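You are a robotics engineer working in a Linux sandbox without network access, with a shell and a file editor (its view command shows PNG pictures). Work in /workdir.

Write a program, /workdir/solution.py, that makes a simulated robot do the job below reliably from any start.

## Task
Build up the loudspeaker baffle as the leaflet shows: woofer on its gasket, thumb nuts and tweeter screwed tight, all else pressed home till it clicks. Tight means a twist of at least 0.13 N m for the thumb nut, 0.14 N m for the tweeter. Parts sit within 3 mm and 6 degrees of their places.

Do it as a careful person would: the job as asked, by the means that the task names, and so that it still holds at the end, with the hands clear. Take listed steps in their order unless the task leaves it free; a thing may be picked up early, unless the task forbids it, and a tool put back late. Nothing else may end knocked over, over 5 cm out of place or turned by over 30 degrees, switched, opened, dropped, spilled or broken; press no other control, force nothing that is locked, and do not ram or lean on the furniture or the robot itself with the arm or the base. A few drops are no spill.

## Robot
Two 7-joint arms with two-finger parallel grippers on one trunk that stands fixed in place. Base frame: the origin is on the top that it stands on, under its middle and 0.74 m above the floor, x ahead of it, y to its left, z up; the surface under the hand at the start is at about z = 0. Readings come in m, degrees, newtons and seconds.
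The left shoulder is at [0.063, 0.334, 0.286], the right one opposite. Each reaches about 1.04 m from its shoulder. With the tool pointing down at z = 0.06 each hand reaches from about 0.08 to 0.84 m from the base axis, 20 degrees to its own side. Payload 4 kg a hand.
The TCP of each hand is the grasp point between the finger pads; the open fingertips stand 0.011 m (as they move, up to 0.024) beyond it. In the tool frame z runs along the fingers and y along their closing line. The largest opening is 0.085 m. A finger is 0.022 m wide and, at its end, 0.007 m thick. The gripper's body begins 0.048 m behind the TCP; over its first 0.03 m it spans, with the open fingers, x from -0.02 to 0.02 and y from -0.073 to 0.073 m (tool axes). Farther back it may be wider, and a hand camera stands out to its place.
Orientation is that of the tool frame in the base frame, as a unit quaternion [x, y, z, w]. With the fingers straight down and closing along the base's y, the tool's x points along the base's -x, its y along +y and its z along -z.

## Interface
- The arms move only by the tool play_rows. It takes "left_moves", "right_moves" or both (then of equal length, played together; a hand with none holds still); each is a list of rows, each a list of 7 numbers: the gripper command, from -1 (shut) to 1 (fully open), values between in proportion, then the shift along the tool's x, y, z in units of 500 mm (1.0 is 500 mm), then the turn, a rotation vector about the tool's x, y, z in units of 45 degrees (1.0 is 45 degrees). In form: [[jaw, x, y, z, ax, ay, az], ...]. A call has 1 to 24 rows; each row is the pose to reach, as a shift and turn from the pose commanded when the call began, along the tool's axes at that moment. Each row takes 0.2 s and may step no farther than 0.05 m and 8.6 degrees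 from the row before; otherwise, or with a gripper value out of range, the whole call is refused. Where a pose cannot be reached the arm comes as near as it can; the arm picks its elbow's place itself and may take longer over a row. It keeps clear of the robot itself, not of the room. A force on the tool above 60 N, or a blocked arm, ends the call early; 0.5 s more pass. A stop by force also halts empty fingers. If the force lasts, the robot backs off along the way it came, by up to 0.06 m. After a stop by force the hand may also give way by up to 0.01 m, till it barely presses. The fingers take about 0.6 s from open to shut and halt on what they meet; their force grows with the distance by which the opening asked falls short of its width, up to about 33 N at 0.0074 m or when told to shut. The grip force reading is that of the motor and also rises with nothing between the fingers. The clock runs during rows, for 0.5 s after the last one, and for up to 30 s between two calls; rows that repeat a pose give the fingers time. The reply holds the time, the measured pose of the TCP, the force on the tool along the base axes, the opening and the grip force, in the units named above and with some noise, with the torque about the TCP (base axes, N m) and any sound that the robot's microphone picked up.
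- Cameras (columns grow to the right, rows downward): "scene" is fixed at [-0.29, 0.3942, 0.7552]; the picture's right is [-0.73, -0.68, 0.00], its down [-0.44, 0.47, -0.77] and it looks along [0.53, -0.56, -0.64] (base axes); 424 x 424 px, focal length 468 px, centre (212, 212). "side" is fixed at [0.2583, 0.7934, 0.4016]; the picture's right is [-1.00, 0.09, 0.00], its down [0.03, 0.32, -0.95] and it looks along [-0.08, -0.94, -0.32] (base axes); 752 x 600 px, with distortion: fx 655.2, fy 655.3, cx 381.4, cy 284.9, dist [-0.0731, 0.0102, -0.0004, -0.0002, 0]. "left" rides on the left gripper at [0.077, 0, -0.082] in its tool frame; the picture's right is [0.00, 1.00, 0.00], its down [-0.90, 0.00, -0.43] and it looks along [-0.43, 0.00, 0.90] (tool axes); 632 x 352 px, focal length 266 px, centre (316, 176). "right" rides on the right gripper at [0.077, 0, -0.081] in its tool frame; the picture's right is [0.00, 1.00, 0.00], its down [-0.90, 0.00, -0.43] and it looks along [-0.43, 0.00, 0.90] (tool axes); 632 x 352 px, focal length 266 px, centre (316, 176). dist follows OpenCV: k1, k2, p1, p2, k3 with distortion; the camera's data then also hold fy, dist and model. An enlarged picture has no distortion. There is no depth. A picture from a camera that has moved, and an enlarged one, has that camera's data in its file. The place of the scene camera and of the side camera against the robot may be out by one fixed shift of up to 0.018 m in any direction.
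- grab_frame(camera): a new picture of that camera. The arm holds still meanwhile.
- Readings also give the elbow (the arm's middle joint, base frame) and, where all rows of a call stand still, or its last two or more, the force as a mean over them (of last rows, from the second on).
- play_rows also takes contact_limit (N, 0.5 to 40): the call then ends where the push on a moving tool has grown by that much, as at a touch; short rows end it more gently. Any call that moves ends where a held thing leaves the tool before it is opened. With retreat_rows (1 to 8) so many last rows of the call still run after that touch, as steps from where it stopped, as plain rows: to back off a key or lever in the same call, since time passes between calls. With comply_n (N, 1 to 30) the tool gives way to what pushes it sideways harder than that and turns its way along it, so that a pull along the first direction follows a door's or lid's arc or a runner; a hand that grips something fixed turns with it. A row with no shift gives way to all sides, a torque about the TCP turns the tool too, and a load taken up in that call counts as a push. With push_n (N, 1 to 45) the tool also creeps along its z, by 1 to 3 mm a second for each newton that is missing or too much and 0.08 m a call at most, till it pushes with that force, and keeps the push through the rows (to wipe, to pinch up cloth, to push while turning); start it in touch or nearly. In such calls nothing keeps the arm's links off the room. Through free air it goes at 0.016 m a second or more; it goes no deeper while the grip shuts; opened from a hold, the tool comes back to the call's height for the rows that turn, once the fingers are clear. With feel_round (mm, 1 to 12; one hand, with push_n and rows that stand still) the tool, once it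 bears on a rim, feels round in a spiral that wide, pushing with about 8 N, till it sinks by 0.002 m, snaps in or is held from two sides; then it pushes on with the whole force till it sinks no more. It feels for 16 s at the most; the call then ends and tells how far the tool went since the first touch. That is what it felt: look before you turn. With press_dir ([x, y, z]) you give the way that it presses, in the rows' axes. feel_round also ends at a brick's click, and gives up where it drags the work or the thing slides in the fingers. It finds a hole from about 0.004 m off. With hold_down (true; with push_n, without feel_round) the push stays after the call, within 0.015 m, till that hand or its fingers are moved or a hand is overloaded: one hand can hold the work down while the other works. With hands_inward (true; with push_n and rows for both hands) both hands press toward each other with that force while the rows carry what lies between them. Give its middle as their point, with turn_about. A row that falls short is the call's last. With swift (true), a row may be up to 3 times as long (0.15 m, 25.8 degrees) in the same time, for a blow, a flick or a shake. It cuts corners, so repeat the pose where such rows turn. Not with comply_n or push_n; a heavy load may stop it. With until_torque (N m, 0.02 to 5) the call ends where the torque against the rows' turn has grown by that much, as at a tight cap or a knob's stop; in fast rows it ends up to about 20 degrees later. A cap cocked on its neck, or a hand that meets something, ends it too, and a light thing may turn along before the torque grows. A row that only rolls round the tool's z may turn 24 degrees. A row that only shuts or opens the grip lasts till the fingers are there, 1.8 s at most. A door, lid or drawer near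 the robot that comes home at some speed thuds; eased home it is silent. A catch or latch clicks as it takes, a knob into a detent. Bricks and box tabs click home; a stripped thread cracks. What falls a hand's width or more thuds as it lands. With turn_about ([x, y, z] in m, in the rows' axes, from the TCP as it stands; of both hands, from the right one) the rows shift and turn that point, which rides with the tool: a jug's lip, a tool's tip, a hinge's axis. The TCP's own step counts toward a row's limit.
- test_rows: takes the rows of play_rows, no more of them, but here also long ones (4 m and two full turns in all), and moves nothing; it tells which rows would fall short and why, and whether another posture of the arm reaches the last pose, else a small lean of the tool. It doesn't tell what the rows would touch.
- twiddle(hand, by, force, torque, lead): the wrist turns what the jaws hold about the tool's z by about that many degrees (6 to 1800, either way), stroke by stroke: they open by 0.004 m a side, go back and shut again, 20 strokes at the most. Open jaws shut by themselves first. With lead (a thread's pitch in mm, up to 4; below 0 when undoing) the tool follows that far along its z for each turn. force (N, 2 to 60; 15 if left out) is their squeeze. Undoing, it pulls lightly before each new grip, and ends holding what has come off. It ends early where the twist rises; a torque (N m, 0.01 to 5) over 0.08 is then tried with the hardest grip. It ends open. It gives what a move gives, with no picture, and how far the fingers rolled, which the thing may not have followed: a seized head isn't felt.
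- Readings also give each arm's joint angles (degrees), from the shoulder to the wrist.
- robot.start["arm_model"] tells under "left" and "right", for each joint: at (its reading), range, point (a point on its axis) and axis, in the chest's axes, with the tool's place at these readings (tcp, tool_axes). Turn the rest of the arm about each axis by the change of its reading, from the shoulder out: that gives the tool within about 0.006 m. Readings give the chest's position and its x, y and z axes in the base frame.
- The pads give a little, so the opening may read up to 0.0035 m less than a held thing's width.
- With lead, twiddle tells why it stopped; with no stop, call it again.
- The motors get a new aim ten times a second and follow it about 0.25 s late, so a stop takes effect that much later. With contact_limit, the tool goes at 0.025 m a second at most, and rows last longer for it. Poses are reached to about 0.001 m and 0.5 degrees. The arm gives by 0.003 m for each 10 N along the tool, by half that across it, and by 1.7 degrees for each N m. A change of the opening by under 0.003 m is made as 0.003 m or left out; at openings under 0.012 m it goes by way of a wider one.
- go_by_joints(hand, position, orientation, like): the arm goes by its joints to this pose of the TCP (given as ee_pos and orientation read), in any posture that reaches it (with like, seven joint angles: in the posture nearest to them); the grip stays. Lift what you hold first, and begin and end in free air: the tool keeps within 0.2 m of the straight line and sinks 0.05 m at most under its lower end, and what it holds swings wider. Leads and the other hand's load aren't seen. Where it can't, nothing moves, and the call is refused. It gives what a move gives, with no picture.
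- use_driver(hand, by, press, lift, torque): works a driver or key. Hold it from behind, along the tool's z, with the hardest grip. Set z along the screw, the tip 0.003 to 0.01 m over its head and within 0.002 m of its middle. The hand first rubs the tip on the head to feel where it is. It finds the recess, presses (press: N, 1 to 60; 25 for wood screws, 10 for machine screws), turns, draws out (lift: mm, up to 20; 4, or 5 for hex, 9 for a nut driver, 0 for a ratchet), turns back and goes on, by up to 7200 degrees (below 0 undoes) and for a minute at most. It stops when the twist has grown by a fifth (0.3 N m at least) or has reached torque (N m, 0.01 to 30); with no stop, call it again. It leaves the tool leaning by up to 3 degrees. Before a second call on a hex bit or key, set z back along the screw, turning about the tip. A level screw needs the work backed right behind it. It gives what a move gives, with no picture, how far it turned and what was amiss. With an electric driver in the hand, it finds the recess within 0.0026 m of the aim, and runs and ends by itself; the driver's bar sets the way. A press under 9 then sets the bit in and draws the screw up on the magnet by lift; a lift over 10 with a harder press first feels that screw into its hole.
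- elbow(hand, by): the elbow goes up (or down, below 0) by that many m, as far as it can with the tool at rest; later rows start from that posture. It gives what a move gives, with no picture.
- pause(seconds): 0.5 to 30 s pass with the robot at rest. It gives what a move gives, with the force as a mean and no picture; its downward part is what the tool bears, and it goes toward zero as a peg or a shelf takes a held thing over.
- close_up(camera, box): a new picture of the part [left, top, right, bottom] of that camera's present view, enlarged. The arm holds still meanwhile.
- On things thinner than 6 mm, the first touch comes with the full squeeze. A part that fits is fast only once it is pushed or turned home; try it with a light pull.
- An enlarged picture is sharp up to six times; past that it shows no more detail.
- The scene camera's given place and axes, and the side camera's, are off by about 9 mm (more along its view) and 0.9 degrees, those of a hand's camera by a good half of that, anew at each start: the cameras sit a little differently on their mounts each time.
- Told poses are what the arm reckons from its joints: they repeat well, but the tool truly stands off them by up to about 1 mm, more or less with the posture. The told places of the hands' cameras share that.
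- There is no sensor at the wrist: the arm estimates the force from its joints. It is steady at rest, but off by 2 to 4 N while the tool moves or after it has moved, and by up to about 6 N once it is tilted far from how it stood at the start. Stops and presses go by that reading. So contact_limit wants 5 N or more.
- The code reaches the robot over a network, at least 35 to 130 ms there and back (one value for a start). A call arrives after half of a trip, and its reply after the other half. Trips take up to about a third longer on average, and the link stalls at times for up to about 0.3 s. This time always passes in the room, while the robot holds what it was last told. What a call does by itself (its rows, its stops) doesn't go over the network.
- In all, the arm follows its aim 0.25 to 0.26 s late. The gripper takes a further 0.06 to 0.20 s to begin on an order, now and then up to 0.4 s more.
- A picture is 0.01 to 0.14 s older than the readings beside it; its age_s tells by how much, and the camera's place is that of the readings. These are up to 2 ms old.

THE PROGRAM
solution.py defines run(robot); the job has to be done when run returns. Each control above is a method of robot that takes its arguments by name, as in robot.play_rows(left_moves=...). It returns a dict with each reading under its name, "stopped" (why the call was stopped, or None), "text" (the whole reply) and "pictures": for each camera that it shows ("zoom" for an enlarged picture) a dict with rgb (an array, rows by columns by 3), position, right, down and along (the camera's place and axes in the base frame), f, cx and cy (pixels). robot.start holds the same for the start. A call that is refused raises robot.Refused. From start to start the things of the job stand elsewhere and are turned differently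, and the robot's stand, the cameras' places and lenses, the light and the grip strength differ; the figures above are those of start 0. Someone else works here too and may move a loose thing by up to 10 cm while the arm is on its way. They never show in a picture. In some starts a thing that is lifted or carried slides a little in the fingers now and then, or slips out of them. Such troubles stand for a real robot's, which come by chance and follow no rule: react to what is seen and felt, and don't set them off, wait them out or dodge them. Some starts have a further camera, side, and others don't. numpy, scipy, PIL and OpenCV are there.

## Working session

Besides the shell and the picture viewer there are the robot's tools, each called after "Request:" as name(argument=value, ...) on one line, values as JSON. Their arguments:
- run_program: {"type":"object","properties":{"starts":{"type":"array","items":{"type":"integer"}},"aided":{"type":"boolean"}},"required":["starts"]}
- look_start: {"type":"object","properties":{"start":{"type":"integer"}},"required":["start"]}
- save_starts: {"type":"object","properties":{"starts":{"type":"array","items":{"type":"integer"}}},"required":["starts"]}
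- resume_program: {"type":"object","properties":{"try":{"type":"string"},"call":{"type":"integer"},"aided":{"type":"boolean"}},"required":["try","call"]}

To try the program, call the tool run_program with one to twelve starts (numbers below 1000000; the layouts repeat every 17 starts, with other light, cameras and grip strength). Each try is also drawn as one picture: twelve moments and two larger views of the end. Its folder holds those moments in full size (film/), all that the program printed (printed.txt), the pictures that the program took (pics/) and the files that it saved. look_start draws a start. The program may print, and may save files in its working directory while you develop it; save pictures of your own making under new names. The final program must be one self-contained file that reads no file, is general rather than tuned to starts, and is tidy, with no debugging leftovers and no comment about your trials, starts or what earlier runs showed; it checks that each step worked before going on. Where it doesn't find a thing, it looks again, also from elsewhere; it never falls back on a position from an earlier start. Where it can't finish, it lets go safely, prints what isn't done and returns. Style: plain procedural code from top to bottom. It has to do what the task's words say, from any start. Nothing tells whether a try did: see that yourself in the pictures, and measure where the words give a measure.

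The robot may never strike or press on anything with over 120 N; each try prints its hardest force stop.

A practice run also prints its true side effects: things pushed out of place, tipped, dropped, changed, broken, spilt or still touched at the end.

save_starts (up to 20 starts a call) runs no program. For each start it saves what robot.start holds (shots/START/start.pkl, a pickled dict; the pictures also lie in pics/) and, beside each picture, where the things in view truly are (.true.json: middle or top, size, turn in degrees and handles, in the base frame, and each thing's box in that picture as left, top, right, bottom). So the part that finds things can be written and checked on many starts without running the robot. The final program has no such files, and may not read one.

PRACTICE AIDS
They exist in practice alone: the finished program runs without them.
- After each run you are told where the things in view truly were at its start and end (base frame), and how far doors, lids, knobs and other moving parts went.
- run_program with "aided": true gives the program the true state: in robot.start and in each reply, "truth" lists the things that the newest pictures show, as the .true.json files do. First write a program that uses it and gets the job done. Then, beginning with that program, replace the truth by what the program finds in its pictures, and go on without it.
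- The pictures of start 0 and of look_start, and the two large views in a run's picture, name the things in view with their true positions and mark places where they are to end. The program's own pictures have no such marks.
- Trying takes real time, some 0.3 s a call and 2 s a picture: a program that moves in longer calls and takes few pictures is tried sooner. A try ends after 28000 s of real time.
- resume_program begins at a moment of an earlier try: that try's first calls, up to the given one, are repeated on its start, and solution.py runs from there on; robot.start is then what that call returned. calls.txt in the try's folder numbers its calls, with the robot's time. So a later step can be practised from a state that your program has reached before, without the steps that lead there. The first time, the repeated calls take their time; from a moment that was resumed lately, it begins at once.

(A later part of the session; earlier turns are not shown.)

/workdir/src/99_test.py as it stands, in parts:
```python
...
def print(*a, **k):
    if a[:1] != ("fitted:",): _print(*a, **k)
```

Request:
run_program(starts=[29,30,31,32,33,34,35,36,37,38,39,40])

```text
start 29: the program ran to its end; ended at 1811 s after 751 calls; force stops 0; side effects: none; picture: runs/024_start29/film.png
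truly, at the start (base frame, m): loudspeaker baffle middle [0.372, -0.09, 0.018], turned -90.0 degrees; woofer gasket middle [0.297, 0.165, 0.01], turned 90.0 degrees; woofer middle [0.464, 0.178, 0.026], turned -93.0 degrees; thumb nut middle [0.209, -0.154, 0.007], turned 84.0 degrees; thumb nut middle [0.175, 0.075, 0.007], turned 125.0 degrees; thumb nut middle [0.52, 0.056, 0.007], turned -134.0 degrees; thumb nut middle [0.225, -0.007, 0.007], turned 148.0 degrees; tweeter middle [0.44, -0.313, 0.018], turned 45.0 degrees; port tube middle [0.617, -0.448, 0.017], turned -115.0 degrees; port tube middle [0.495, -0.168, 0.017], turned 82.0 degrees; crossover board middle [0.304, -0.303, 0.013], turned -92.0 degrees; large coil middle [0.155, -0.147, 0.01], turned 59.0 degrees; small coil middle [0.24, -0.068, 0.01], turned -48.0 degrees; bass capacitor middle [0.588, -0.366, 0.007], turned -66.0 degrees; treble capacitor middle [0.494, -0.381, 0.005], turned 5.0 degrees; ceramic resistor middle [0.44, -0.443, 0.005], turned 36.0 degrees
truly, at the end (base frame, m): loudspeaker baffle middle [0.371, -0.09, 0.018], turned -91.0 degrees; woofer gasket middle [0.375, -0.012, 0.019], turned 74.0 degrees; woofer middle [0.373, -0.01, 0.047], turned -91.0 degrees; thumb nut middle [0.42, -0.059, 0.031], turned 87.0 degrees; thumb nut middle [0.422, 0.036, 0.031], turned 66.0 degrees; thumb nut middle [0.325, -0.057, 0.031], turned -126.0 degrees; thumb nut middle [0.327, 0.038, 0.031], turned 143.0 degrees; tweeter middle [0.371, -0.12, 0.024], turned 76.0 degrees; port tube middle [0.307, -0.119, 0.046], turned 134.0 degrees; port tube middle [0.435, -0.122, 0.046], turned -153.0 degrees; crossover board middle [0.369, -0.208, 0.031], turned -91.0 degrees; large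 coil middle [0.319, -0.204, 0.04], turned 73.0 degrees; small coil middle [0.421, -0.206, 0.04], turned -34.0 degrees; bass capacitor middle [0.352, -0.208, 0.039], turned -91.0 degrees; treble capacitor middle [0.371, -0.209, 0.036], turned 89.0 degrees; ceramic resistor middle [0.39, -0.209, 0.034], turned 89.0 degrees

start 30: the program ran to its end; ended at 1870 s after 770 calls; force stops 0; side effects: none; picture: runs/024_start30/film.png
truly, at the start (base frame, m): loudspeaker baffle middle [0.372, -0.09, 0.018], turned -90.0 degrees; woofer gasket middle [0.297, 0.165, 0.01], turned 90.0 degrees; woofer middle [0.465, 0.176, 0.026], turned -97.0 degrees; thumb nut middle [0.188, -0.231, 0.007], turned -175.0 degrees; thumb nut middle [0.103, -0.047, 0.007], turned 67.0 degrees; thumb nut middle [0.252, -0.148, 0.007], turned -42.0 degrees; thumb nut middle [0.492, -0.076, 0.007], turned 94.0 degrees; tweeter middle [0.626, -0.388, 0.018], turned -128.0 degrees; port tube middle [0.504, -0.393, 0.017], turned 11.0 degrees; port tube middle [0.495, -0.316, 0.017], turned 27.0 degrees; crossover board middle [0.342, -0.299, 0.013], turned -87.0 degrees; large coil middle [0.173, -0.328, 0.01], turned 106.0 degrees; small coil middle [0.225, 0.012, 0.01], turned 124.0 degrees; bass capacitor middle [0.131, -0.182, 0.007], turned -17.0 degrees; treble capacitor middle [0.419, -0.461, 0.005], turned 24.0 degrees; ceramic resistor middle [0.24, -0.207, 0.005], turned 136.0 degrees
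truly, at the end (base frame, m): loudspeaker baffle middle [0.372, -0.089, 0.018], turned -92.0 degrees; woofer gasket middle [0.376, -0.009, 0.019], turned 73.0 degrees; woofer middle [0.374, -0.008, 0.047], turned -92.0 degrees; thumb nut middle [0.329, 0.04, 0.031], turned -180.0 degrees; thumb nut middle [0.326, -0.054, 0.031], turned 84.0 degrees; thumb nut middle [0.424, 0.037, 0.031], turned -41.0 degrees; thumb nut middle [0.42, -0.058, 0.031], turned 69.0 degrees; tweeter middle [0.371, -0.119, 0.024], turned -82.0 degrees; port tube middle [0.307, -0.116, 0.046], turned 164.0 degrees; port tube middle [0.435, -0.121, 0.046], turned 163.0 degrees; crossover board middle [0.367, -0.207, 0.031], turned -92.0 degrees; large coil middle [0.317, -0.202, 0.04], turned 119.0 degrees; small coil middle [0.419, -0.206, 0.04], turned 76.0 degrees; bass capacitor middle [0.35, -0.206, 0.039], turned 88.0 degrees; treble capacitor middle [0.369, -0.207, 0.036], turned 88.0 degrees; ceramic resistor middle [0.388, -0.208, 0.034], turned 88.0 degrees

start 31: the program ran to its end; ended at 1765 s after 723 calls; force stops 0; side effects: none; picture: runs/024_start31/film.png
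truly, at the start (base frame, m): loudspeaker baffle middle [0.372, -0.09, 0.018], turned -90.0 degrees; woofer gasket middle [0.297, 0.165, 0.01], turned 90.0 degrees; woofer middle [0.457, 0.165, 0.026], turned -90.0 degrees; thumb nut middle [0.191, -0.119, 0.007], turned 91.0 degrees; thumb nut middle [0.122, -0.141, 0.007], turned -41.0 degrees; thumb nut middle [0.206, -0.202, 0.007], turned 138.0 degrees; thumb nut middle [0.192, -0.041, 0.007], turned -113.0 degrees; tweeter middle [0.588, -0.347, 0.018], turned -132.0 degrees; port tube middle [0.601, -0.459, 0.017], turned -170.0 degrees; port tube middle [0.48, -0.332, 0.017], turned -52.0 degrees; crossover board middle [0.31, -0.308, 0.013], turned -90.0 degrees; large coil middle [0.144, -0.37, 0.01], turned -88.0 degrees; small coil middle [0.509, -0.056, 0.01], turned -40.0 degrees; bass capacitor middle [0.1, -0.25, 0.007], turned 143.0 degrees; treble capacitor middle [0.421, -0.366, 0.005], turned -167.0 degrees; ceramic resistor middle [0.501, -0.421, 0.005], turned 151.0 degrees
truly, at the end (base frame, m): loudspeaker baffle middle [0.374, -0.088, 0.018], turned -93.0 degrees; woofer gasket middle [0.38, -0.008, 0.019], turned 72.0 degrees; woofer middle [0.378, -0.008, 0.047], turned -92.0 degrees; thumb nut middle [0.423, -0.058, 0.031], turned 94.0 degrees; thumb nut middle [0.427, 0.037, 0.031], turned -30.0 degrees; thumb nut middle [0.333, 0.041, 0.031], turned 151.0 degrees; thumb nut middle [0.328, -0.053, 0.031], turned -127.0 degrees; tweeter middle [0.373, -0.118, 0.024], turned -103.0 degrees; port tube middle [0.309, -0.115, 0.046], turned 155.0 degrees; port tube middle [0.437, -0.121, 0.046], turned 161.0 degrees; crossover board middle [0.369, -0.206, 0.031], turned -93.0 degrees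; large coil middle [0.319, -0.201, 0.04], turned 59.0 degrees; small coil middle [0.421, -0.205, 0.04], turned -59.0 degrees; bass capacitor middle [0.352, -0.206, 0.039], turned 87.0 degrees; treble capacitor middle [0.371, -0.206, 0.036], turned 87.0 degrees; ceramic resistor middle [0.39, -0.207, 0.034], turned 87.0 degrees

start 32: the program ran to its end; ended at 1915 s after 787 calls; force stops 0; side effects: none; picture: runs/024_start32/film.png
truly, at the start (base frame, m): loudspeaker baffle middle [0.372, -0.09, 0.018], turned -90.0 degrees; woofer gasket middle [0.297, 0.165, 0.01], turned 90.0 degrees; woofer middle [0.467, 0.187, 0.026], turned -88.0 degrees; thumb nut middle [0.172, 0.181, 0.007], turned -30.0 degrees; thumb nut middle [0.076, 0.011, 0.007], turned 115.0 degrees; thumb nut middle [0.236, -0.176, 0.007], turned 35.0 degrees; thumb nut middle [0.493, -0.11, 0.007], turned 105.0 degrees; tweeter middle [0.621, -0.399, 0.018], turned -98.0 degrees; port tube middle [0.486, -0.408, 0.017], turned -3.0 degrees; port tube middle [0.322, -0.293, 0.017], turned 0.0 degrees; crossover board middle [0.173, -0.034, 0.013], turned 161.0 degrees; large coil middle [0.143, -0.367, 0.01], turned -150.0 degrees; small coil middle [0.182, -0.24, 0.01], turned 52.0 degrees; bass capacitor middle [0.455, -0.284, 0.007], turned -84.0 degrees; treble capacitor middle [0.223, -0.298, 0.005], turned -11.0 degrees; ceramic resistor middle [0.201, -0.418, 0.005], turned -84.0 degrees
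truly, at the end (base frame, m): loudspeaker baffle middle [0.37, -0.092, 0.018], turned -92.0 degrees; woofer gasket middle [0.375, -0.013, 0.019], turned 75.0 degrees; woofer middle [0.372, -0.011, 0.047], turned -92.0 degrees; thumb nut middle [0.418, -0.06, 0.031], turned -105.0 degrees; thumb nut middle [0.323, -0.058, 0.031], turned 23.0 degrees; thumb nut middle [0.421, 0.034, 0.031], turned 33.0 degrees; thumb nut middle [0.326, 0.037, 0.031], turned 87.0 degrees; tweeter middle [0.369, -0.122, 0.024], turned -52.0 degrees; port tube middle [0.305, -0.12, 0.046], turned -76.0 degrees; port tube middle [0.433, -0.124, 0.046], turned 148.0 degrees; crossover board middle [0.366, -0.21, 0.031], turned -92.0 degrees; large coil middle [0.316, -0.205, 0.04], turned -2.0 degrees; small coil middle [0.418, -0.208, 0.04], turned 81.0 degrees; bass capacitor middle [0.349, -0.209, 0.039], turned 88.0 degrees; treble capacitor middle [0.368, -0.21, 0.036], turned -92.0 degrees; ceramic resistor middle [0.387, -0.21, 0.034], turned 88.0 degrees

start 33: the program ran to its end; ended at 1722 s after 691 calls; force stops 0; side effects: none; picture: runs/024_start33/film.png
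truly, at the start (base frame, m): loudspeaker baffle middle [0.372, -0.04, 0.018], turned -90.0 degrees; woofer gasket middle [0.297, 0.215, 0.01], turned 90.0 degrees; woofer middle [0.457, 0.215, 0.026], turned -90.0 degrees; thumb nut middle [0.513, -0.03, 0.007], turned 81.0 degrees; thumb nut middle [0.223, 0.026, 0.007], turned -150.0 degrees; thumb nut middle [0.236, -0.082, 0.007], turned -39.0 degrees; thumb nut middle [0.513, -0.147, 0.007], turned 36.0 degrees; tweeter middle [0.494, -0.342, 0.018], turned -84.0 degrees; port tube middle [0.471, -0.258, 0.017], turned 111.0 degrees; port tube middle [0.652, -0.329, 0.017], turned 35.0 degrees; crossover board middle [0.33, -0.249, 0.013], turned 85.0 degrees; large coil middle [0.505, 0.022, 0.01], turned 138.0 degrees; small coil middle [0.206, 0.081, 0.01], turned 142.0 degrees; bass capacitor middle [0.398, -0.406, 0.007], turned -161.0 degrees; treble capacitor middle [0.155, -0.255, 0.005], turned 5.0 degrees; ceramic resistor middle [0.281, -0.387, 0.005], turned -3.0 degrees
truly, at the end (base frame, m): loudspeaker baffle middle [0.37, -0.04, 0.018], turned -90.0 degrees; woofer gasket middle [0.371, 0.04, 0.019], turned 75.0 degrees; woofer middle [0.37, 0.04, 0.047], turned -90.0 degrees; thumb nut middle [0.323, -0.007, 0.031], turned 38.0 degrees; thumb nut middle [0.323, 0.087, 0.031], turned -157.0 degrees; thumb nut middle [0.418, -0.008, 0.031], turned -32.0 degrees; thumb nut middle [0.418, 0.087, 0.031], turned 28.0 degrees; tweeter middle [0.37, -0.07, 0.024], turned -39.0 degrees; port tube middle [0.434, -0.071, 0.046], turned -90.0 degrees; port tube middle [0.306, -0.07, 0.046], turned -145.0 degrees; crossover board middle [0.369, -0.158, 0.031], turned -90.0 degrees; large coil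 middle [0.319, -0.155, 0.04], turned 107.0 degrees; small coil middle [0.421, -0.156, 0.04], turned 96.0 degrees; bass capacitor middle [0.352, -0.158, 0.039], turned -90.0 degrees; treble capacitor middle [0.371, -0.159, 0.036], turned 90.0 degrees; ceramic resistor middle [0.39, -0.159, 0.034], turned 90.0 degrees

start 34: the program ran to its end; ended at 1869 s after 781 calls; force stops 0; side effects: none; picture: runs/024_start34/film.png
truly, at the start (base frame, m): loudspeaker baffle middle [0.389, -0.099, 0.018], turned -92.0 degrees; woofer gasket middle [0.276, 0.164, 0.01], turned 106.0 degrees; woofer middle [0.464, 0.182, 0.026], turned -84.0 degrees; thumb nut middle [0.098, 0.074, 0.007], turned -100.0 degrees; thumb nut middle [0.235, 0.023, 0.007], turned -71.0 degrees; thumb nut middle [0.076, 0.018, 0.007], turned 120.0 degrees; thumb nut middle [0.248, -0.22, 0.007], turned -125.0 degrees; tweeter middle [0.352, -0.319, 0.018], turned 106.0 degrees; port tube middle [0.628, -0.407, 0.017], turned -38.0 degrees; port tube middle [0.467, -0.329, 0.017], turned -117.0 degrees; crossover board middle [0.125, -0.101, 0.013], turned 178.0 degrees; large coil middle [0.183, -0.362, 0.01], turned -122.0 degrees; small coil middle [0.156, -0.238, 0.01], turned 109.0 degrees; bass capacitor middle [0.243, -0.167, 0.007], turned 91.0 degrees; treble capacitor middle [0.238, -0.113, 0.005], turned 32.0 degrees; ceramic resistor middle [0.259, -0.323, 0.005], turned -180.0 degrees
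truly, at the end (base frame, m): loudspeaker baffle middle [0.388, -0.098, 0.018], turned -93.0 degrees; woofer gasket middle [0.393, -0.019, 0.019], turned 102.0 degrees; woofer middle [0.393, -0.018, 0.047], turned -93.0 degrees; thumb nut middle [0.442, 0.026, 0.031], turned -163.0 degrees; thumb nut middle [0.348, 0.031, 0.031], turned -88.0 degrees; thumb nut middle [0.343, -0.063, 0.031], turned 81.0 degrees; thumb nut middle [0.437, -0.068, 0.031], turned -124.0 degrees; tweeter middle [0.387, -0.128, 0.024], turned 120.0 degrees; port tube middle [0.323, -0.125, 0.046], turned -142.0 degrees; port tube middle [0.451, -0.132, 0.046], turned 162.0 degrees; crossover board middle [0.382, -0.216, 0.031], turned -93.0 degrees; large coil middle [0.332, -0.211, 0.04], turned -153.0 degrees; small coil middle [0.434, -0.216, 0.04], turned 118.0 degrees; bass capacitor middle [0.365, -0.216, 0.039], turned 87.0 degrees; treble capacitor middle [0.384, -0.217, 0.036], turned 87.0 degrees; ceramic resistor middle [0.403, -0.217, 0.034], turned 87.0 degrees

start 35: the program ran to its end; ended at 2127 s after 795 calls; force stops 0; side effects: none; picture: runs/024_start35/film.png
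truly, at the start (base frame, m): loudspeaker baffle middle [0.372, -0.09, 0.018], turned -90.0 degrees; woofer gasket middle [0.297, 0.165, 0.01], turned 90.0 degrees; woofer middle [0.465, 0.18, 0.026], turned -95.0 degrees; thumb nut middle [0.245, -0.142, 0.007], turned 168.0 degrees; thumb nut middle [0.22, 0.045, 0.007], turned 111.0 degrees; thumb nut middle [0.247, -0.067, 0.007], turned 124.0 degrees; thumb nut middle [0.171, 0.009, 0.007], turned -95.0 degrees; tweeter middle [0.491, -0.366, 0.018], turned -179.0 degrees; port tube middle [0.64, -0.371, 0.017], turned -13.0 degrees; port tube middle [0.506, -0.198, 0.04], turned -76.0 degrees; crossover board middle [0.307, -0.3, 0.013], turned -93.0 degrees; large coil middle [0.503, -0.042, 0.01], turned -158.0 degrees; small coil middle [0.179, -0.439, 0.01], turned 71.0 degrees; bass capacitor middle [0.454, -0.298, 0.007], turned 136.0 degrees; treble capacitor middle [0.149, -0.09, 0.005], turned 84.0 degrees; ceramic resistor middle [0.153, -0.273, 0.005], turned 20.0 degrees
truly, at the end (base frame, m): loudspeaker baffle middle [0.372, -0.091, 0.018], turned -90.0 degrees; woofer gasket middle [0.373, -0.012, 0.019], turned 75.0 degrees; woofer middle [0.372, -0.011, 0.047], turned -91.0 degrees; thumb nut middle [0.42, 0.036, 0.031], turned 176.0 degrees; thumb nut middle [0.42, -0.059, 0.031], turned 40.0 degrees; thumb nut middle [0.325, 0.036, 0.031], turned 96.0 degrees; thumb nut middle [0.325, -0.058, 0.031], turned -103.0 degrees; tweeter middle [0.372, -0.121, 0.024], turned -128.0 degrees; port tube middle [0.308, -0.121, 0.046], turned 157.0 degrees; port tube middle [0.436, -0.122, 0.046], turned -62.0 degrees; crossover board middle [0.371, -0.209, 0.031], turned -90.0 degrees; large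 coil middle [0.321, -0.206, 0.04], turned 171.0 degrees; small coil middle [0.423, -0.207, 0.04], turned 145.0 degrees; bass capacitor middle [0.354, -0.209, 0.039], turned 90.0 degrees; treble capacitor middle [0.373, -0.21, 0.036], turned 90.0 degrees; ceramic resistor middle [0.392, -0.21, 0.034], turned 90.0 degrees

start 36: the program ran to its end; ended at 1758 s after 697 calls; force stops 0; side effects: none; picture: runs/024_start36/film.png
truly, at the start (base frame, m): loudspeaker baffle middle [0.372, -0.29, 0.018], turned -90.0 degrees; woofer gasket middle [0.297, -0.035, 0.01], turned 90.0 degrees; woofer middle [0.462, -0.02, 0.026], turned -90.0 degrees; thumb nut middle [0.107, -0.211, 0.007], turned -10.0 degrees; thumb nut middle [0.246, -0.429, 0.007], turned 97.0 degrees; thumb nut middle [0.177, -0.341, 0.007], turned 135.0 degrees; thumb nut middle [0.216, -0.178, 0.007], turned -1.0 degrees; tweeter middle [0.482, -0.588, 0.018], turned -90.0 degrees; port tube middle [0.496, -0.48, 0.017], turned -97.0 degrees; port tube middle [0.577, -0.569, 0.017], turned -40.0 degrees; crossover board middle [0.321, -0.516, 0.013], turned -88.0 degrees; large coil middle [0.084, -0.558, 0.01], turned 140.0 degrees; small coil middle [0.195, -0.403, 0.01], turned -1.0 degrees; bass capacitor middle [0.108, -0.46, 0.007], turned -40.0 degrees; treble capacitor middle [0.181, -0.472, 0.005], turned -23.0 degrees; ceramic resistor middle [0.425, -0.621, 0.005], turned -101.0 degrees
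truly, at the end (base frame, m): loudspeaker baffle middle [0.369, -0.288, 0.018], turned -90.0 degrees; woofer gasket middle [0.37, -0.208, 0.019], turned 91.0 degrees; woofer middle [0.368, -0.208, 0.047], turned -90.0 degrees; thumb nut middle [0.416, -0.255, 0.031], turned 3.0 degrees; thumb nut middle [0.321, -0.256, 0.031], turned 46.0 degrees; thumb nut middle [0.416, -0.16, 0.031], turned 142.0 degrees; thumb nut middle [0.321, -0.161, 0.031], turned -19.0 degrees; tweeter middle [0.369, -0.318, 0.024], turned -59.0 degrees; port tube middle [0.433, -0.318, 0.046], turned 92.0 degrees; port tube middle [0.564, -0.587, 0.016], turned -124.0 degrees; crossover board middle [0.369, -0.406, 0.031], turned -90.0 degrees; large coil middle [0.319, -0.403, 0.04], turned -145.0 degrees; small coil middle [0.421, -0.403, 0.04], turned 74.0 degrees; bass capacitor middle [0.352, -0.406, 0.039], turned -90.0 degrees; treble capacitor middle [0.371, -0.406, 0.036], turned -90.0 degrees; ceramic resistor middle [0.39, -0.406, 0.034], turned -90.0 degrees
not done: tube - the hand met something

start 37: the program ran to its end; ended at 1939 s after 807 calls; force stops 0; side effects: none; picture: runs/024_start37/film.png
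truly, at the start (base frame, m): loudspeaker baffle middle [0.322, -0.04, 0.018], turned -90.0 degrees; woofer gasket middle [0.219, 0.213, 0.01], turned 103.0 degrees; woofer middle [0.413, 0.207, 0.026], turned -93.0 degrees; thumb nut middle [0.452, 0.082, 0.007], turned -70.0 degrees; thumb nut middle [0.177, -0.076, 0.007], turned -52.0 degrees; thumb nut middle [0.096, -0.018, 0.007], turned -19.0 degrees; thumb nut middle [0.148, 0.036, 0.007], turned -158.0 degrees; tweeter middle [0.544, -0.317, 0.018], turned 80.0 degrees; port tube middle [0.452, -0.22, 0.017], turned 155.0 degrees; port tube middle [0.411, -0.276, 0.017], turned 171.0 degrees; crossover board middle [0.242, -0.255, 0.013], turned 89.0 degrees; large coil middle [0.419, -0.36, 0.01], turned -159.0 degrees; small coil middle [0.112, -0.126, 0.01], turned -105.0 degrees; bass capacitor middle [0.449, -0.067, 0.007], turned -171.0 degrees; treble capacitor middle [0.455, -0.137, 0.005], turned -62.0 degrees; ceramic resistor middle [0.101, -0.224, 0.005], turned -78.0 degrees
truly, at the end (base frame, m): loudspeaker baffle middle [0.321, -0.038, 0.018], turned -90.0 degrees; woofer gasket middle [0.324, 0.042, 0.019], turned 74.0 degrees; woofer middle [0.321, 0.042, 0.047], turned -90.0 degrees; thumb nut middle [0.274, 0.089, 0.031], turned -104.0 degrees; thumb nut middle [0.369, 0.089, 0.031], turned -46.0 degrees; thumb nut middle [0.274, -0.005, 0.031], turned -88.0 degrees; thumb nut middle [0.369, -0.006, 0.031], turned -132.0 degrees; tweeter middle [0.321, -0.068, 0.024], turned 125.0 degrees; port tube middle [0.257, -0.068, 0.046], turned -149.0 degrees; port tube middle [0.385, -0.068, 0.046], turned 58.0 degrees; crossover board middle [0.321, -0.156, 0.031], turned -90.0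 degrees; large coil middle [0.271, -0.153, 0.04], turned -121.0 degrees; small coil middle [0.373, -0.153, 0.04], turned -75.0 degrees; bass capacitor middle [0.304, -0.156, 0.039], turned 90.0 degrees; treble capacitor middle [0.323, -0.156, 0.036], turned 90.0 degrees; ceramic resistor middle [0.342, -0.156, 0.034], turned 90.0 degrees

start 38: the program ran to its end; ended at 1801 s after 757 calls; force stops 0; side effects: none; picture: runs/024_start38/film.png
truly, at the start (base frame, m): loudspeaker baffle middle [0.431, -0.303, 0.018], turned -92.0 degrees; woofer gasket middle [0.241, -0.034, 0.01], turned 101.0 degrees; woofer middle [0.469, -0.008, 0.026], turned -88.0 degrees; thumb nut middle [0.137, -0.288, 0.007], turned -11.0 degrees; thumb nut middle [0.308, -0.292, 0.007], turned 52.0 degrees; thumb nut middle [0.296, -0.207, 0.007], turned 66.0 degrees; thumb nut middle [0.24, -0.269, 0.007], turned -96.0 degrees; tweeter middle [0.474, -0.524, 0.018], turned -127.0 degrees; port tube middle [0.606, -0.57, 0.017], turned 142.0 degrees; port tube middle [0.236, -0.373, 0.017], turned -31.0 degrees; crossover board middle [0.31, -0.508, 0.013], turned -90.0 degrees; large coil middle [0.131, -0.435, 0.01], turned 161.0 degrees; small coil middle [0.192, -0.476, 0.01], turned 156.0 degrees; bass capacitor middle [0.482, -0.632, 0.007], turned 90.0 degrees; treble capacitor middle [0.114, -0.526, 0.005], turned -6.0 degrees; ceramic resistor middle [0.318, -0.654, 0.005], turned -14.0 degrees
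truly, at the end (base frame, m): loudspeaker baffle middle [0.407, -0.304, 0.018], turned -95.0 degrees; woofer gasket middle [0.415, -0.226, 0.019], turned 51.0 degrees; woofer middle [0.414, -0.224, 0.047], turned -95.0 degrees; thumb nut middle [0.363, -0.268, 0.031], turned -23.0 degrees; thumb nut middle [0.465, -0.181, 0.031], turned 22.0 degrees; thumb nut middle [0.457, -0.275, 0.031], turned 55.0 degrees; thumb nut middle [0.37, -0.173, 0.031], turned -112.0 degrees; tweeter middle [0.405, -0.334, 0.024], turned -100.0 degrees; port tube middle [0.341, -0.329, 0.046], turned 123.0 degrees; port tube middle [0.469, -0.339, 0.046], turned -162.0 degrees; crossover board middle [0.397, -0.422, 0.031], turned -94.0 degrees; large coil middle [0.348, -0.415, 0.04], turned -157.0 degrees; small coil middle [0.45, -0.423, 0.04], turned -163.0 degrees; bass capacitor middle [0.38, -0.421, 0.039], turned -94.0 degrees; treble capacitor middle [0.399, -0.422, 0.036], turned -94.0 degrees; ceramic resistor middle [0.418, -0.423, 0.034], turned -94.0 degrees

start 39: the program ran to its end; ended at 1765 s after 712 calls; force stops 0; side effects: none; picture: runs/024_start39/film.png
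truly, at the start (base frame, m): loudspeaker baffle middle [0.372, -0.29, 0.018], turned -90.0 degrees; woofer gasket middle [0.189, -0.053, 0.01], turned 101.0 degrees; woofer middle [0.465, -0.024, 0.026], turned -89.0 degrees; thumb nut middle [0.51, -0.214, 0.007], turned 179.0 degrees; thumb nut middle [0.234, -0.253, 0.007], turned -96.0 degrees; thumb nut middle [0.202, -0.36, 0.007], turned 63.0 degrees; thumb nut middle [0.231, -0.415, 0.007], turned -161.0 degrees; tweeter middle [0.461, -0.613, 0.018], turned 116.0 degrees; port tube middle [0.103, -0.474, 0.017], turned -16.0 degrees; port tube middle [0.506, -0.341, 0.016], turned -44.0 degrees; crossover board middle [0.342, -0.501, 0.013], turned -86.0 degrees; large coil middle [0.148, -0.388, 0.01], turned -54.0 degrees; small coil middle [0.179, -0.235, 0.01], turned 79.0 degrees; bass capacitor middle [0.603, -0.579, 0.007], turned 91.0 degrees; treble capacitor middle [0.476, -0.515, 0.005], turned -61.0 degrees; ceramic resistor middle [0.372, -0.632, 0.005], turned -18.0 degrees
truly, at the end (base frame, m): loudspeaker baffle middle [0.37, -0.292, 0.018], turned -93.0 degrees; woofer gasket middle [0.376, -0.212, 0.019], turned 52.0 degrees; woofer middle [0.375, -0.211, 0.047], turned -93.0 degrees; thumb nut middle [0.42, -0.262, 0.031], turned 139.0 degrees; thumb nut middle [0.331, -0.162, 0.031], turned -91.0 degrees; thumb nut middle [0.425, -0.167, 0.031], turned 44.0 degrees; thumb nut middle [0.325, -0.256, 0.031], turned 150.0 degrees; tweeter middle [0.369, -0.321, 0.024], turned 160.0 degrees; port tube middle [0.432, -0.325, 0.046], turned -127.0 degrees; port tube middle [0.305, -0.318, 0.046], turned 169.0 degrees; crossover board middle [0.363, -0.409, 0.031], turned -94.0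 degrees; large coil middle [0.314, -0.403, 0.04], turned -42.0 degrees; small coil middle [0.415, -0.41, 0.04], turned 91.0 degrees; bass capacitor middle [0.346, -0.408, 0.039], turned -94.0 degrees; treble capacitor middle [0.365, -0.409, 0.036], turned -94.0 degrees; ceramic resistor middle [0.384, -0.411, 0.034], turned -94.0 degrees

start 40: the program ran to its end; ended at 1893 s after 777 calls; force stops 0; side effects: none; picture: runs/024_start40/film.png
truly, at the start (base frame, m): loudspeaker baffle middle [0.372, -0.09, 0.018], turned -90.0 degrees; woofer gasket middle [0.297, 0.165, 0.01], turned 90.0 degrees; woofer middle [0.466, 0.179, 0.026], turned -90.0 degrees; thumb nut middle [0.148, 0.112, 0.007], turned -86.0 degrees; thumb nut middle [0.151, -0.177, 0.007], turned -51.0 degrees; thumb nut middle [0.501, 0.05, 0.007], turned 137.0 degrees; thumb nut middle [0.231, -0.24, 0.007], turned -10.0 degrees; tweeter middle [0.656, -0.371, 0.018], turned -162.0 degrees; port tube middle [0.518, -0.352, 0.04], turned -85.0 degrees; port tube middle [0.438, -0.308, 0.017], turned -91.0 degrees; crossover board middle [0.275, -0.307, 0.013], turned -83.0 degrees; large coil middle [0.155, -0.401, 0.01], turned -76.0 degrees; small coil middle [0.501, -0.178, 0.01], turned -97.0 degrees; bass capacitor middle [0.485, -0.418, 0.007], turned 111.0 degrees; treble capacitor middle [0.22, -0.056, 0.005], turned 11.0 degrees; ceramic resistor middle [0.325, -0.454, 0.005], turned 77.0 degrees
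truly, at the end (base frame, m): loudspeaker baffle middle [0.373, -0.091, 0.018], turned -91.0 degrees; woofer gasket middle [0.377, -0.011, 0.019], turned 74.0 degrees; woofer middle [0.375, -0.01, 0.047], turned -91.0 degrees; thumb nut middle [0.423, 0.035, 0.031], turned -142.0 degrees; thumb nut middle [0.421, -0.059, 0.031], turned -43.0 degrees; thumb nut middle [0.329, 0.038, 0.031], turned 69.0 degrees; thumb nut middle [0.326, -0.057, 0.031], turned -19.0 degrees; tweeter middle [0.372, -0.121, 0.024], turned -131.0 degrees; port tube middle [0.436, -0.122, 0.046], turned -59.0 degrees; port tube middle [0.308, -0.119, 0.046], turned 132.0 degrees; crossover board middle [0.37, -0.209, 0.031], turned -91.0 degrees; large coil middle [0.32, -0.205, 0.04], turned -93.0 degrees; small coil middle [0.422, -0.207, 0.04], turned -114.0 degrees; bass capacitor middle [0.353, -0.209, 0.039], turned 89.0 degrees; treble capacitor middle [0.372, -0.209, 0.036], turned 89.0 degrees; ceramic resistor middle [0.391, -0.209, 0.034], turned 89.0 degrees
```

```bash
cd /workdir; python tools/lg.py 024_start36 13,14 | cut -c1-3500; echo; for s in $(seq 29 40); do echo -n "$s: "; grep -E "^(=== STEP|TROUBLE|EXAMINE|MOVED)" runs/024_start$s/log.txt | awk '/^===/{st=$3;next}{printf "[%s] %s; ", st, $0}' | sed 's/TROUBLE //g' | cut -c1-600; echo; done
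```

```text
STEP 13 tube real 2566: PLAN tube r final 3.9 -33 60 [501.0, -439.0, 19.0]; 605 test_rows l 24   left hand would fall short: row 11, 12, 13, 14, 15, 16, 17, 18, 19, 20, 21, 22, 23, 24 (row 11: the arm would meet the other arm; short by 0.05 m and 10.0 degrees; no clear posture reaches the last pose from here); 606 test_rows l 24   left hand would fall short: row 11, 12, 13, 14, 15, 16, 17, 18, 19, 20, 21, 22, 23, 24 (row 11: the arm would meet the other arm; short by 0.015 m and 4.0 degrees; no clear posture reaches the last pose from here); 607 test_rows l 24   left hand would fall short: row 11, 12, 13, 14, 15, 16, 17, 18, 19, 20, 21, 22, 23, 24 (row 11: the arm would meet the other arm; short by 0.022 m and 3.0 degrees; no clear posture reaches the last pose from here); 608 test_rows l 24   left hand would fall short: row 13, 14, 15, 16, 17, 18, 19, 20, 21, 22, 23, 24 (row 13: the arm would meet the other arm; short by 0.008 m and 1.0 degrees; no clear posture reaches the last pose from here; it does with the tool turned by [; 609 test_rows l 24   left hand would fall short: row 13, 14, 15, 16, 17, 18, 19, 20, 21, 22, 23, 24 (row 13: the arm would meet the other arm; short by 0.012 m and 1.0 degrees; no clear posture reaches the last pose from here; it does with the tool turned by [; 610 test_rows l 24   left hand would fall short: row 20, 21, 22, 23, 24 (row 20: the arm would meet the other arm; short by 0.039 m and 0.0 degrees; no clear posture reaches the last pose from here; it does with the tool turned by [-25.0, -15.0, -7.0] degrees ; 611 test_rows l 24   left hand would fall short: row 12, 13, 14, 15, 16, 17, 18, 19, 20, 21, 22, 23, 24 (row 12: the arm would meet the other arm; short by 0.01 m and 3.0 degrees; no clear posture reaches the last pose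 from here); WATCH False 91 23 972; LOWER 2.4; SEAT [-0.1, -0.1, 1.9]; TOP 1.1; 628r P18 snap; PUSH 18: -0.4 (0.6 -0.4); 
STEP 14 tube real 2682: PLAN tube r detour 5.9 -3 -3 [546.0, -542.0, 19.0]; TROUBLE the hand met something; PLAN tube r detour 8.7 -12 -12 [546.0, -542.0, 19.0]; TROUBLE the hand met something; PLAN tube r detour 5.9 -3 -3 [546.0, -542.0, 19.0]; TROUBLE the hand met something; PLAN tube r detour 8.7 -12 -12 [546.0, -542.0, 19.0]; TROUBLE the hand met something; PLAN tube r detour 5.9 -3 -3 [546.0, -542.0, 19.0]; TROUBLE the hand met something; PLAN tube r detour 8.7 -12 -12 [546.0, -542.0, 19.0]; TROUBLE the hand met something; PLAN tube r detour 5.9 -3 -3 [546.0, -542.0, 19.0]; TROUBLE the hand met something; PLAN tube r detour 8.7 -12 -12 [546.0, -542.0, 19.0]; TROUBLE the hand met something; PLAN tube r detour 5.9 -3 -3 [546.0, -542.0, 19.0]; TROUBLE the hand met something; FAILED the hand met something;

29: [0] the hand was stopped as it drew back; [0] EXAMINE 70 gasket 1.00 [298, 165, 9] t0 s0 None 5s; [14] the hand was stopped as it drew back; [14] EXAMINE 710 tube 0.75 [459, -340, 17] t91 s2 None 61s; 

30: 
31: 
32: [10] the fingers met something; [10] the fingers met something; [10] the fingers met something; [10] the fingers met something; [10] the fingers met something; [10] the fingers met something; 

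33: 
34: [5] the hand was stopped on its way; [5] EXAMINE 265 nut 0.80 [145, 18, 7] t0 s0 None 8s; [5] the part is not on its place; [5] EXAMINE 304 nut 0.74 [356, -61, 34] t90 s9 None 33s; 

35: [] EXAMINE 67 tube 0.34 [493, -497, 23] t101 s13 None 55s; [] EXAMINE 71 tube 0.47 [456, -505, 42] t13 s13 None 61s; [] EXAMINE 76 tube 0.34 [556, -482, 32] t121 s43 None 66s; [] EXAMINE 81 tube 0.40 [512, -499, 18] t93 s0 None 53s; [] EXAMINE 89 tube 0.40 [173, -499, 23] t77 s24 None 37s; [] EXAMINE no way tube; [] EXAMINE 97 tube 0.38 [250, -437, 23] t99 s32 None 45s; [] EXAMINE 105 tube 0.76 [505, -198, 40] t0 s0 None 29s; [6] the hand was stopped as it drew back; [6] EXAMINE 358 tweeter 0.80 [511, -378, 18] t0 s0 None 39s; [9] no way leads there; 

36: [14] the hand met something; [14] the hand met something; [14] the hand met something; [14] the hand met something; [14] the hand met something; [14] the hand met something; [14] the hand met something; [14] the hand met something; [14] the hand met something; 

37: [0] the hand was stopped as it drew back; [0] EXAMINE 76 gasket 0.99 [222, 208, 10] t0 s0 None 7s; [1] the hand was stopped as it drew back; [1] EXAMINE 126 woofer 0.76 [416, 210, 26] t0 s0 None 58s; [3] the hand was stopped on its way; [3] EXAMINE 223 nut 0.84 [194, 51, 8] t90 s0 None 7s; [3] the fingers did not get the part; [5] the part is not where it was; [5] EXAMINE 369 nut 0.93 [97, -19, 7] t0 s0 None 10s; 

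38: 
39: 
40: [14] the part is not on its place; [14] EXAMINE 740 tube 0.81 [309, -119, 47] t0 s0 None 18s; 
```

View /workdir/runs/024_start36/film.png

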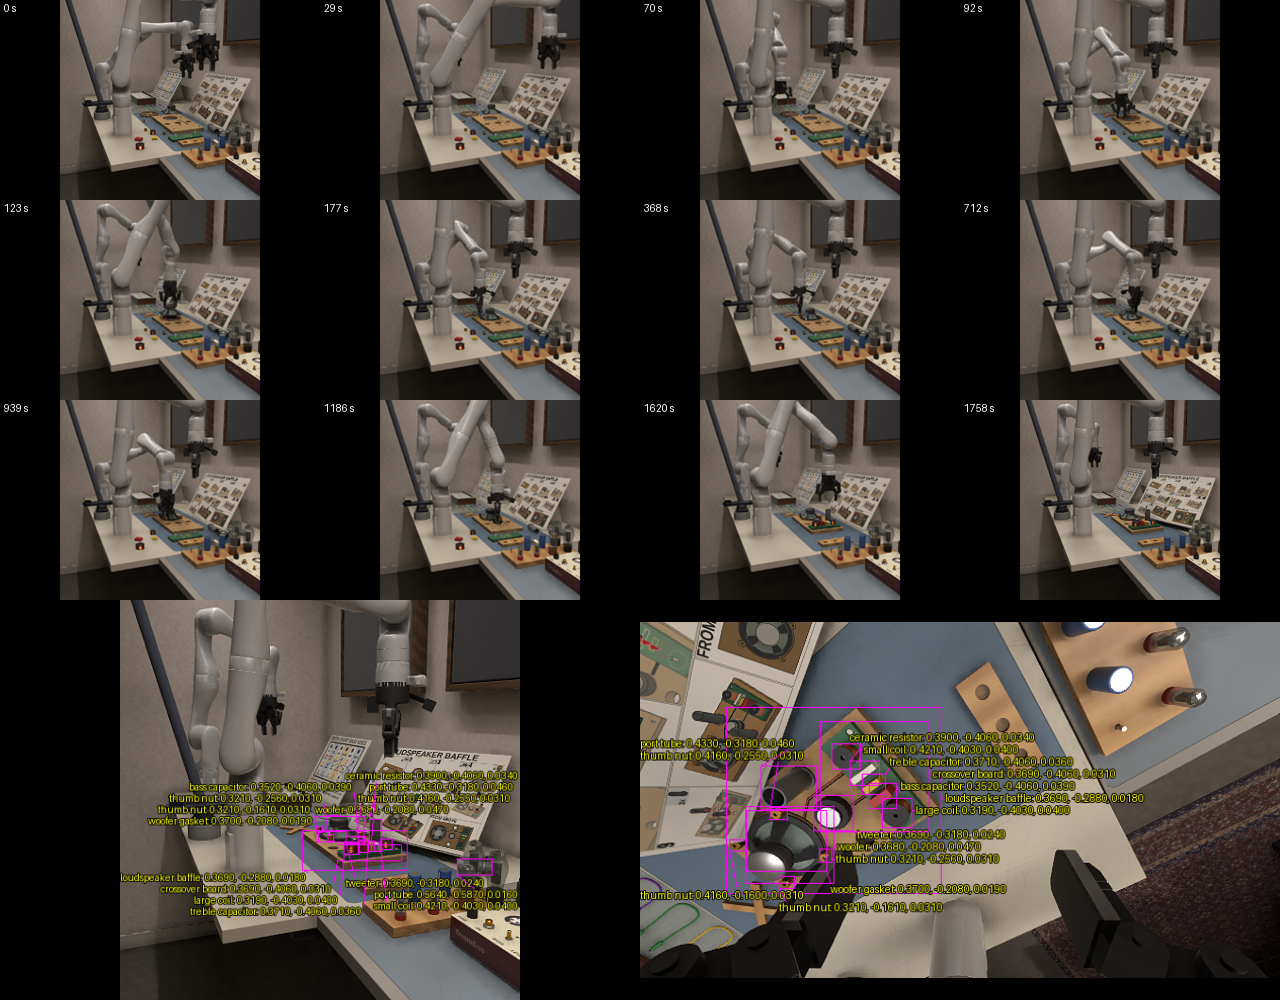

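```bash
cd /workdir; awk '/=== STEP 13/,/FAILED/' runs/024_start36/log.txt | grep -v "^   fit\|test_rows" | cut -c1-230 | head -75
```

```text
=== STEP 13 tube real 2566
PLAN tube r final 3.9 -33 60 [501.0, -439.0, 19.0]
595 rows r 7  t=1589.9 p=[492.1, -508.6, 72.2] F=[0.2, 0.1, 0.4] w=85.1 
596 close_up r  {'box': [162, 89, 457, 253]}  
597 rows r 1  t=1591.4 p=[492.2, -508.4, 72.4] F=[0.3, 0.0, 0.6] w=46.5 
598 rows r 3 {'contact_limit': 12} t=1592.5 p=[492.1, -509.3, 63.2] F=[0.5, 0.5, -0.5] w=46.5 
599 rows r 3 {'contact_limit': 7} t=1594.6 p=[492.4, -508.4, 27.1] F=[0.4, 0.2, 0.0] w=46.5 
600 rows r 1  t=1596.2 p=[492.4, -508.7, 28.0] F=[-1.0, -0.2, -0.2] w=29.9 
601 rows r 4  t=1597.6 p=[492.2, -509.4, 72.9] F=[0.8, 0.9, -0.9] w=29.9 
603 rows r 20  t=1602.3 p=[434.2, -306.6, 107.6] F=[-2.1, -1.4, -2.8] w=29.9 j=[55, 55, 27, 101, 28, 67, -143] 
604 rows r 2  t=1603.3 p=[434.1, -306.7, 97.2] F=[-1.2, -0.2, -3.8] w=29.9 
WATCH False 91 23 972
612 rows r 3 {'contact_limit': 12} t=1606.6 p=[433.9, -306.9, 92.5] F=[-1.3, -0.4, -2.9] w=29.9 
613 close_up r  {'box': [117, 138, 500, 352]}  
614 rows r 3 {'contact_limit': 12} t=1608.3 p=[433.5, -307.9, 88.9] F=[-1.2, -0.5, -2.6] w=29.9 
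615 rows r 3 {'contact_limit': 12} t=1609.5 p=[433.7, -307.5, 89.0] F=[-1.4, -1.2, -2.2] w=29.9 
616 rows r 19 {'contact_limit': 5} t=1613.7 p=[434.2, -307.2, 77.8] F=[0.0, 0.0, -1.6] w=29.9 j=[54, 59, 27, 100, 27, 65, -144] stopped in row 18 (right hand): the force on the tool changed by as much as was asked; the commanded p
LOWER 2.4
617 rows r 1  t=1614.7 p=[434.2, -307.2, 77.7] F=[-0.2, -0.1, -2.5] w=46.0 
618 rows r 4  t=1616.0 p=[434.0, -308.0, 123.0] F=[-0.7, -0.8, -2.2] w=45.5 
621 rows r 10  t=1618.8 p=[433.6, -319.5, 157.1] F=[0.8, 0.0, -0.5] w=85.1 j=[11, 20, 12, 114, -6, 47, -87] 
622 grab_frame r    
623 close_up r  {'box': [175, 87, 448, 239]}  
SEAT [-0.1, -0.1, 1.9]
624 rows r 2  t=1620.4 p=[433.3, -319.6, 145.5] F=[0.2, 0.0, -0.9] w=85.1 
625 rows r 1  t=1621.8 p=[433.3, -319.3, 146.0] F=[0.0, 0.5, -0.8] w=20.5 
626 rows r 2 {'contact_limit': 7} t=1623.4 p=[434.3, -319.1, 122.1] F=[-0.8, 1.3, 0.2] w=20.5 
627 rows r 16 {'contact_limit': 5} t=1627.2 p=[434.6, -318.9, 111.4] F=[-0.1, 1.2, 1.0] w=20.5 j=[10, 25, 11, 116, -8, 39, -85] stopped in row 16 (right hand): the force on the tool changed by as much as was asked; the commanded p
TOP 1.1
628 rows r 6 {'push_n': 18, 'press_dir': [0.0, -0.0, 1.0]} t=1628.9 p=[435.2, -319.3, 109.9] F=[-2.3, 0.4, 17.7] w=21.2 heard: snap
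PUSH 18: -0.4 (0.6 -0.4)
629 rows r 4  t=1630.3 p=[434.1, -319.3, 149.1] F=[0.1, 0.7, -2.5] w=20.5 
630 rows r 3 {'contact_limit': 12} t=1631.5 p=[435.1, -319.1, 157.4] F=[0.0, 0.8, -0.3] w=20.5 
=== STEP 14 tube real 2682
PLAN tube r detour 5.9 -3 -3 [546.0, -542.0, 19.0]
633 rows r 12  t=1638.3 p=[590.7, -595.3, 95.5] F=[-17.0, -8.0, 27.3] w=86.5 j=[-29, 50, -1, 70, -3, 61, -10] 
634 rows r 3 {'contact_limit': 12} t=1639.5 p=[589.9, -598.3, 94.6] F=[-0.1, -0.6, -0.3] w=85.1 stopped in row 2 (right hand): the force on the tool changed by as much as was asked; the commanded pose now lies on the row's line, a
TROUBLE the hand met something
636 rows r 10  t=1642.2 p=[359.2, -530.3, 302.3] F=[0.7, 0.2, -0.4] w=85.1 j=[-34, 8, 0, 98, 0, 74, -1] 
637 rows r 3 {'contact_limit': 12} t=1643.4 p=[358.0, -534.0, 300.0] F=[0.0, 0.5, -0.5] w=85.1 
638 rows r 3 {'contact_limit': 12} t=1644.6 p=[357.2, -533.5, 299.9] F=[0.1, 0.7, -0.8] w=85.1 
639 rows r 3 {'contact_limit': 12} t=1645.7 p=[357.1, -533.4, 299.8] F=[0.2, 0.9, -0.1] w=85.1 
PLAN tube r detour 8.7 -12 -12 [546.0, -542.0, 19.0]
642 rows r 20  t=1654.7 p=[562.5, -580.1, 102.0] F=[-0.8, 1.2, -1.3] w=85.1 j=[-41, 43, -27, 91, 32, 43, 120] 
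643 rows r 4  t=1656.1 p=[586.0, -589.5, 87.5] F=[-17.6, -6.4, 19.0] w=86.5 
644 rows r 3 {'contact_limit': 12} t=1657.3 p=[586.5, -590.3, 87.4] F=[0.3, 0.1, -0.7] w=85.1 stopped in row 2 (right hand): the force on the tool changed by as much as was asked; the commanded pose now lies on the row's line, as 
TROUBLE the hand met something
646 rows r 20  t=1662.0 p=[382.2, -540.9, 277.3] F=[0.0, -0.3, -1.1] w=85.1 j=[-36, 12, -3, 99, 2, 68, 17] 
647 rows r 4  t=1664.1 p=[357.5, -532.6, 299.8] F=[0.0, 0.9, -0.8] w=85.1 
PLAN tube r detour 5.9 -3 -3 [546.0, -542.0, 19.0]
650 rows r 10  t=1670.4 p=[585.9, -594.0, 86.1] F=[-24.3, -9.7, 19.6] w=85.1 j=[-28, 51, 0, 69, -3, 62, -10] 
651 rows r 3 {'contact_limit': 12} t=1671.6 p=[584.9, -595.3, 84.4] F=[0.2, 0.2, -0.8] w=85.1 stopped in row 2 (right hand): the force on the tool changed by as much as was asked; the commanded pose now lies on the row's line, as 
TROUBLE the hand met something
653 rows r 10  t=1674.3 p=[358.2, -531.9, 301.5] F=[1.0, 1.6, -2.0] w=85.1 j=[-34, 8, 1, 99, 0, 73, 0] 
PLAN tube r detour 8.7 -12 -12 [546.0, -542.0, 19.0]
656 rows r 20  t=1682.2 p=[562.9, -578.4, 101.4] F=[0.3, 2.3, 0.0] w=85.1 j=[-41, 43, -27, 90, 32, 44, 120] 
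657 rows r 4  t=1683.5 p=[584.4, -588.0, 83.4] F=[-14.6, -6.5, 13.4] w=86.0 
658 rows r 3 {'contact_limit': 12} t=1684.7 p=[583.4, -589.2, 82.0] F=[-1.6, -0.3, 1.3] w=86.0 stopped in row 2 (right hand): the force on the tool changed by as much as was asked; the commanded pose now lies on the row's line, as
TROUBLE the hand met something
660 rows r 20  t=1689.4 p=[382.6, -540.7, 275.8] F=[-0.9, -0.2, -1.8] w=85.1 j=[-35, 12, -2, 100, 1, 67, 18] 
661 rows r 4  t=1690.8 p=[357.8, -533.4, 300.4] F=[-0.4, 1.0, -1.5] w=85.1 
PLAN tube r detour 5.9 -3 -3 [546.0, -542.0, 19.0]
664 rows r 10  t=1697.1 p=[585.2, -594.8, 85.4] F=[-21.9, -8.5, 17.4] w=84.9 j=[-27, 51, 1, 69, -3, 62, -11] 
665 rows r 3 {'contact_limit': 12} t=1698.4 p=[585.4, -596.8, 85.0] F=[-0.7, -0.7, -0.1] w=85.1 stopped in row 2 (right hand): the force on the tool changed by as much as was asked; the commanded pose now lies on the row's line, a
TROUBLE the hand met something
667 rows r 10  t=1701.1 p=[358.3, -530.8, 301.0] F=[0.3, 0.4, -0.7] w=85.1 j=[-33, 8, 1, 99, 0, 73, 0] 
PLAN tube r detour 8.7 -12 -12 [546.0, -542.0, 19.0]
670 rows r 20  t=1709.1 p=[563.8, -577.8, 101.7] F=[-0.5, 0.3, -1.1] w=85.1 j=[-40, 42, -25, 91, 30, 43, 121] 
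671 rows r 4  t=1710.5 p=[584.9, -589.3, 84.9] F=[-15.4, -6.8, 15.9] w=86.0 
672 rows r 3 {'contact_limit': 12} t=1711.7 p=[585.2, -590.3, 84.2] F=[-0.4, -0.8, 0.7] w=85.1 stopped in row 2 (right hand): the force on the tool changed by as much as was asked; the commanded pose now lies on the row's line, as
TROUBLE the hand met something
674 rows r 20  t=1716.4 p=[382.0, -541.5, 276.4] F=[0.4, 1.0, -0.4] w=85.1 j=[-34, 12, -1, 100, 0, 68, 18] 
675 rows r 4  t=1717.8 p=[356.9, -533.5, 300.0] F=[-0.3, 0.9, -0.5] w=85.1 
PLAN tube r detour 5.9 -3 -3 [546.0, -542.0, 19.0]
678 rows r 10  t=1723.9 p=[584.3, -594.5, 84.4] F=[-21.3, -9.1, 17.1] w=84.9 j=[-27, 51, 2, 69, -4, 62, -10] 
```

```bash
cd /workdir; ls runs/024_start36/film | head -20; grep -c "" runs/024_start36/log.txt; grep -h "leant\|hardest\|blocked" runs/024_start*/log.txt | cut -c1-250 | head; grep "fit leaflet" runs/024_start36/log.txt
```

```text
00_0s.png
01_29s.png
02_70s.png
03_92s.png
04_123s.png
05_177s.png
06_368s.png
07_712s.png
08_939s.png
09_1186s.png
10_1620s.png
11_1758s.png
1192
   fit leaflet 0.61 moved [0.3, 0.1, -0.0] [0.0, 0.0, 0.6] at [544.9, -286.4, -0.0]
   fit leaflet 0.79 moved [0.5, -1.1, 0.0] [0.0, -0.0, 0.3] at [550.6, -287.6, 0.0]
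```

```bash
cd /workdir; python - <<'E'
import cv2,numpy as np,glob
fs=sorted(glob.glob('runs/024_start36/film/*.png'))
ims=[cv2.imread(f) for f in fs]
print(ims[0].shape)
sel=[0,6,7,8,9,10,11]
h,w=ims[0].shape[:2]
crop=[cv2.resize(ims[k][int(h*.3):int(h*.85),int(w*.35):],None,fx=1.2,fy=1.2) for k in sel]
for c,k in zip(crop,sel): cv2.putText(c,fs[k].split('/')[-1],(5,15),0,0.5,(0,255,255),1)
crop.append(crop[0]*0)
cv2.imwrite('/tmp/a.png',np.vstack([np.hstack(crop[:4]),np.hstack(crop[4:])]))
E
```

```text
(400, 640, 3)
```

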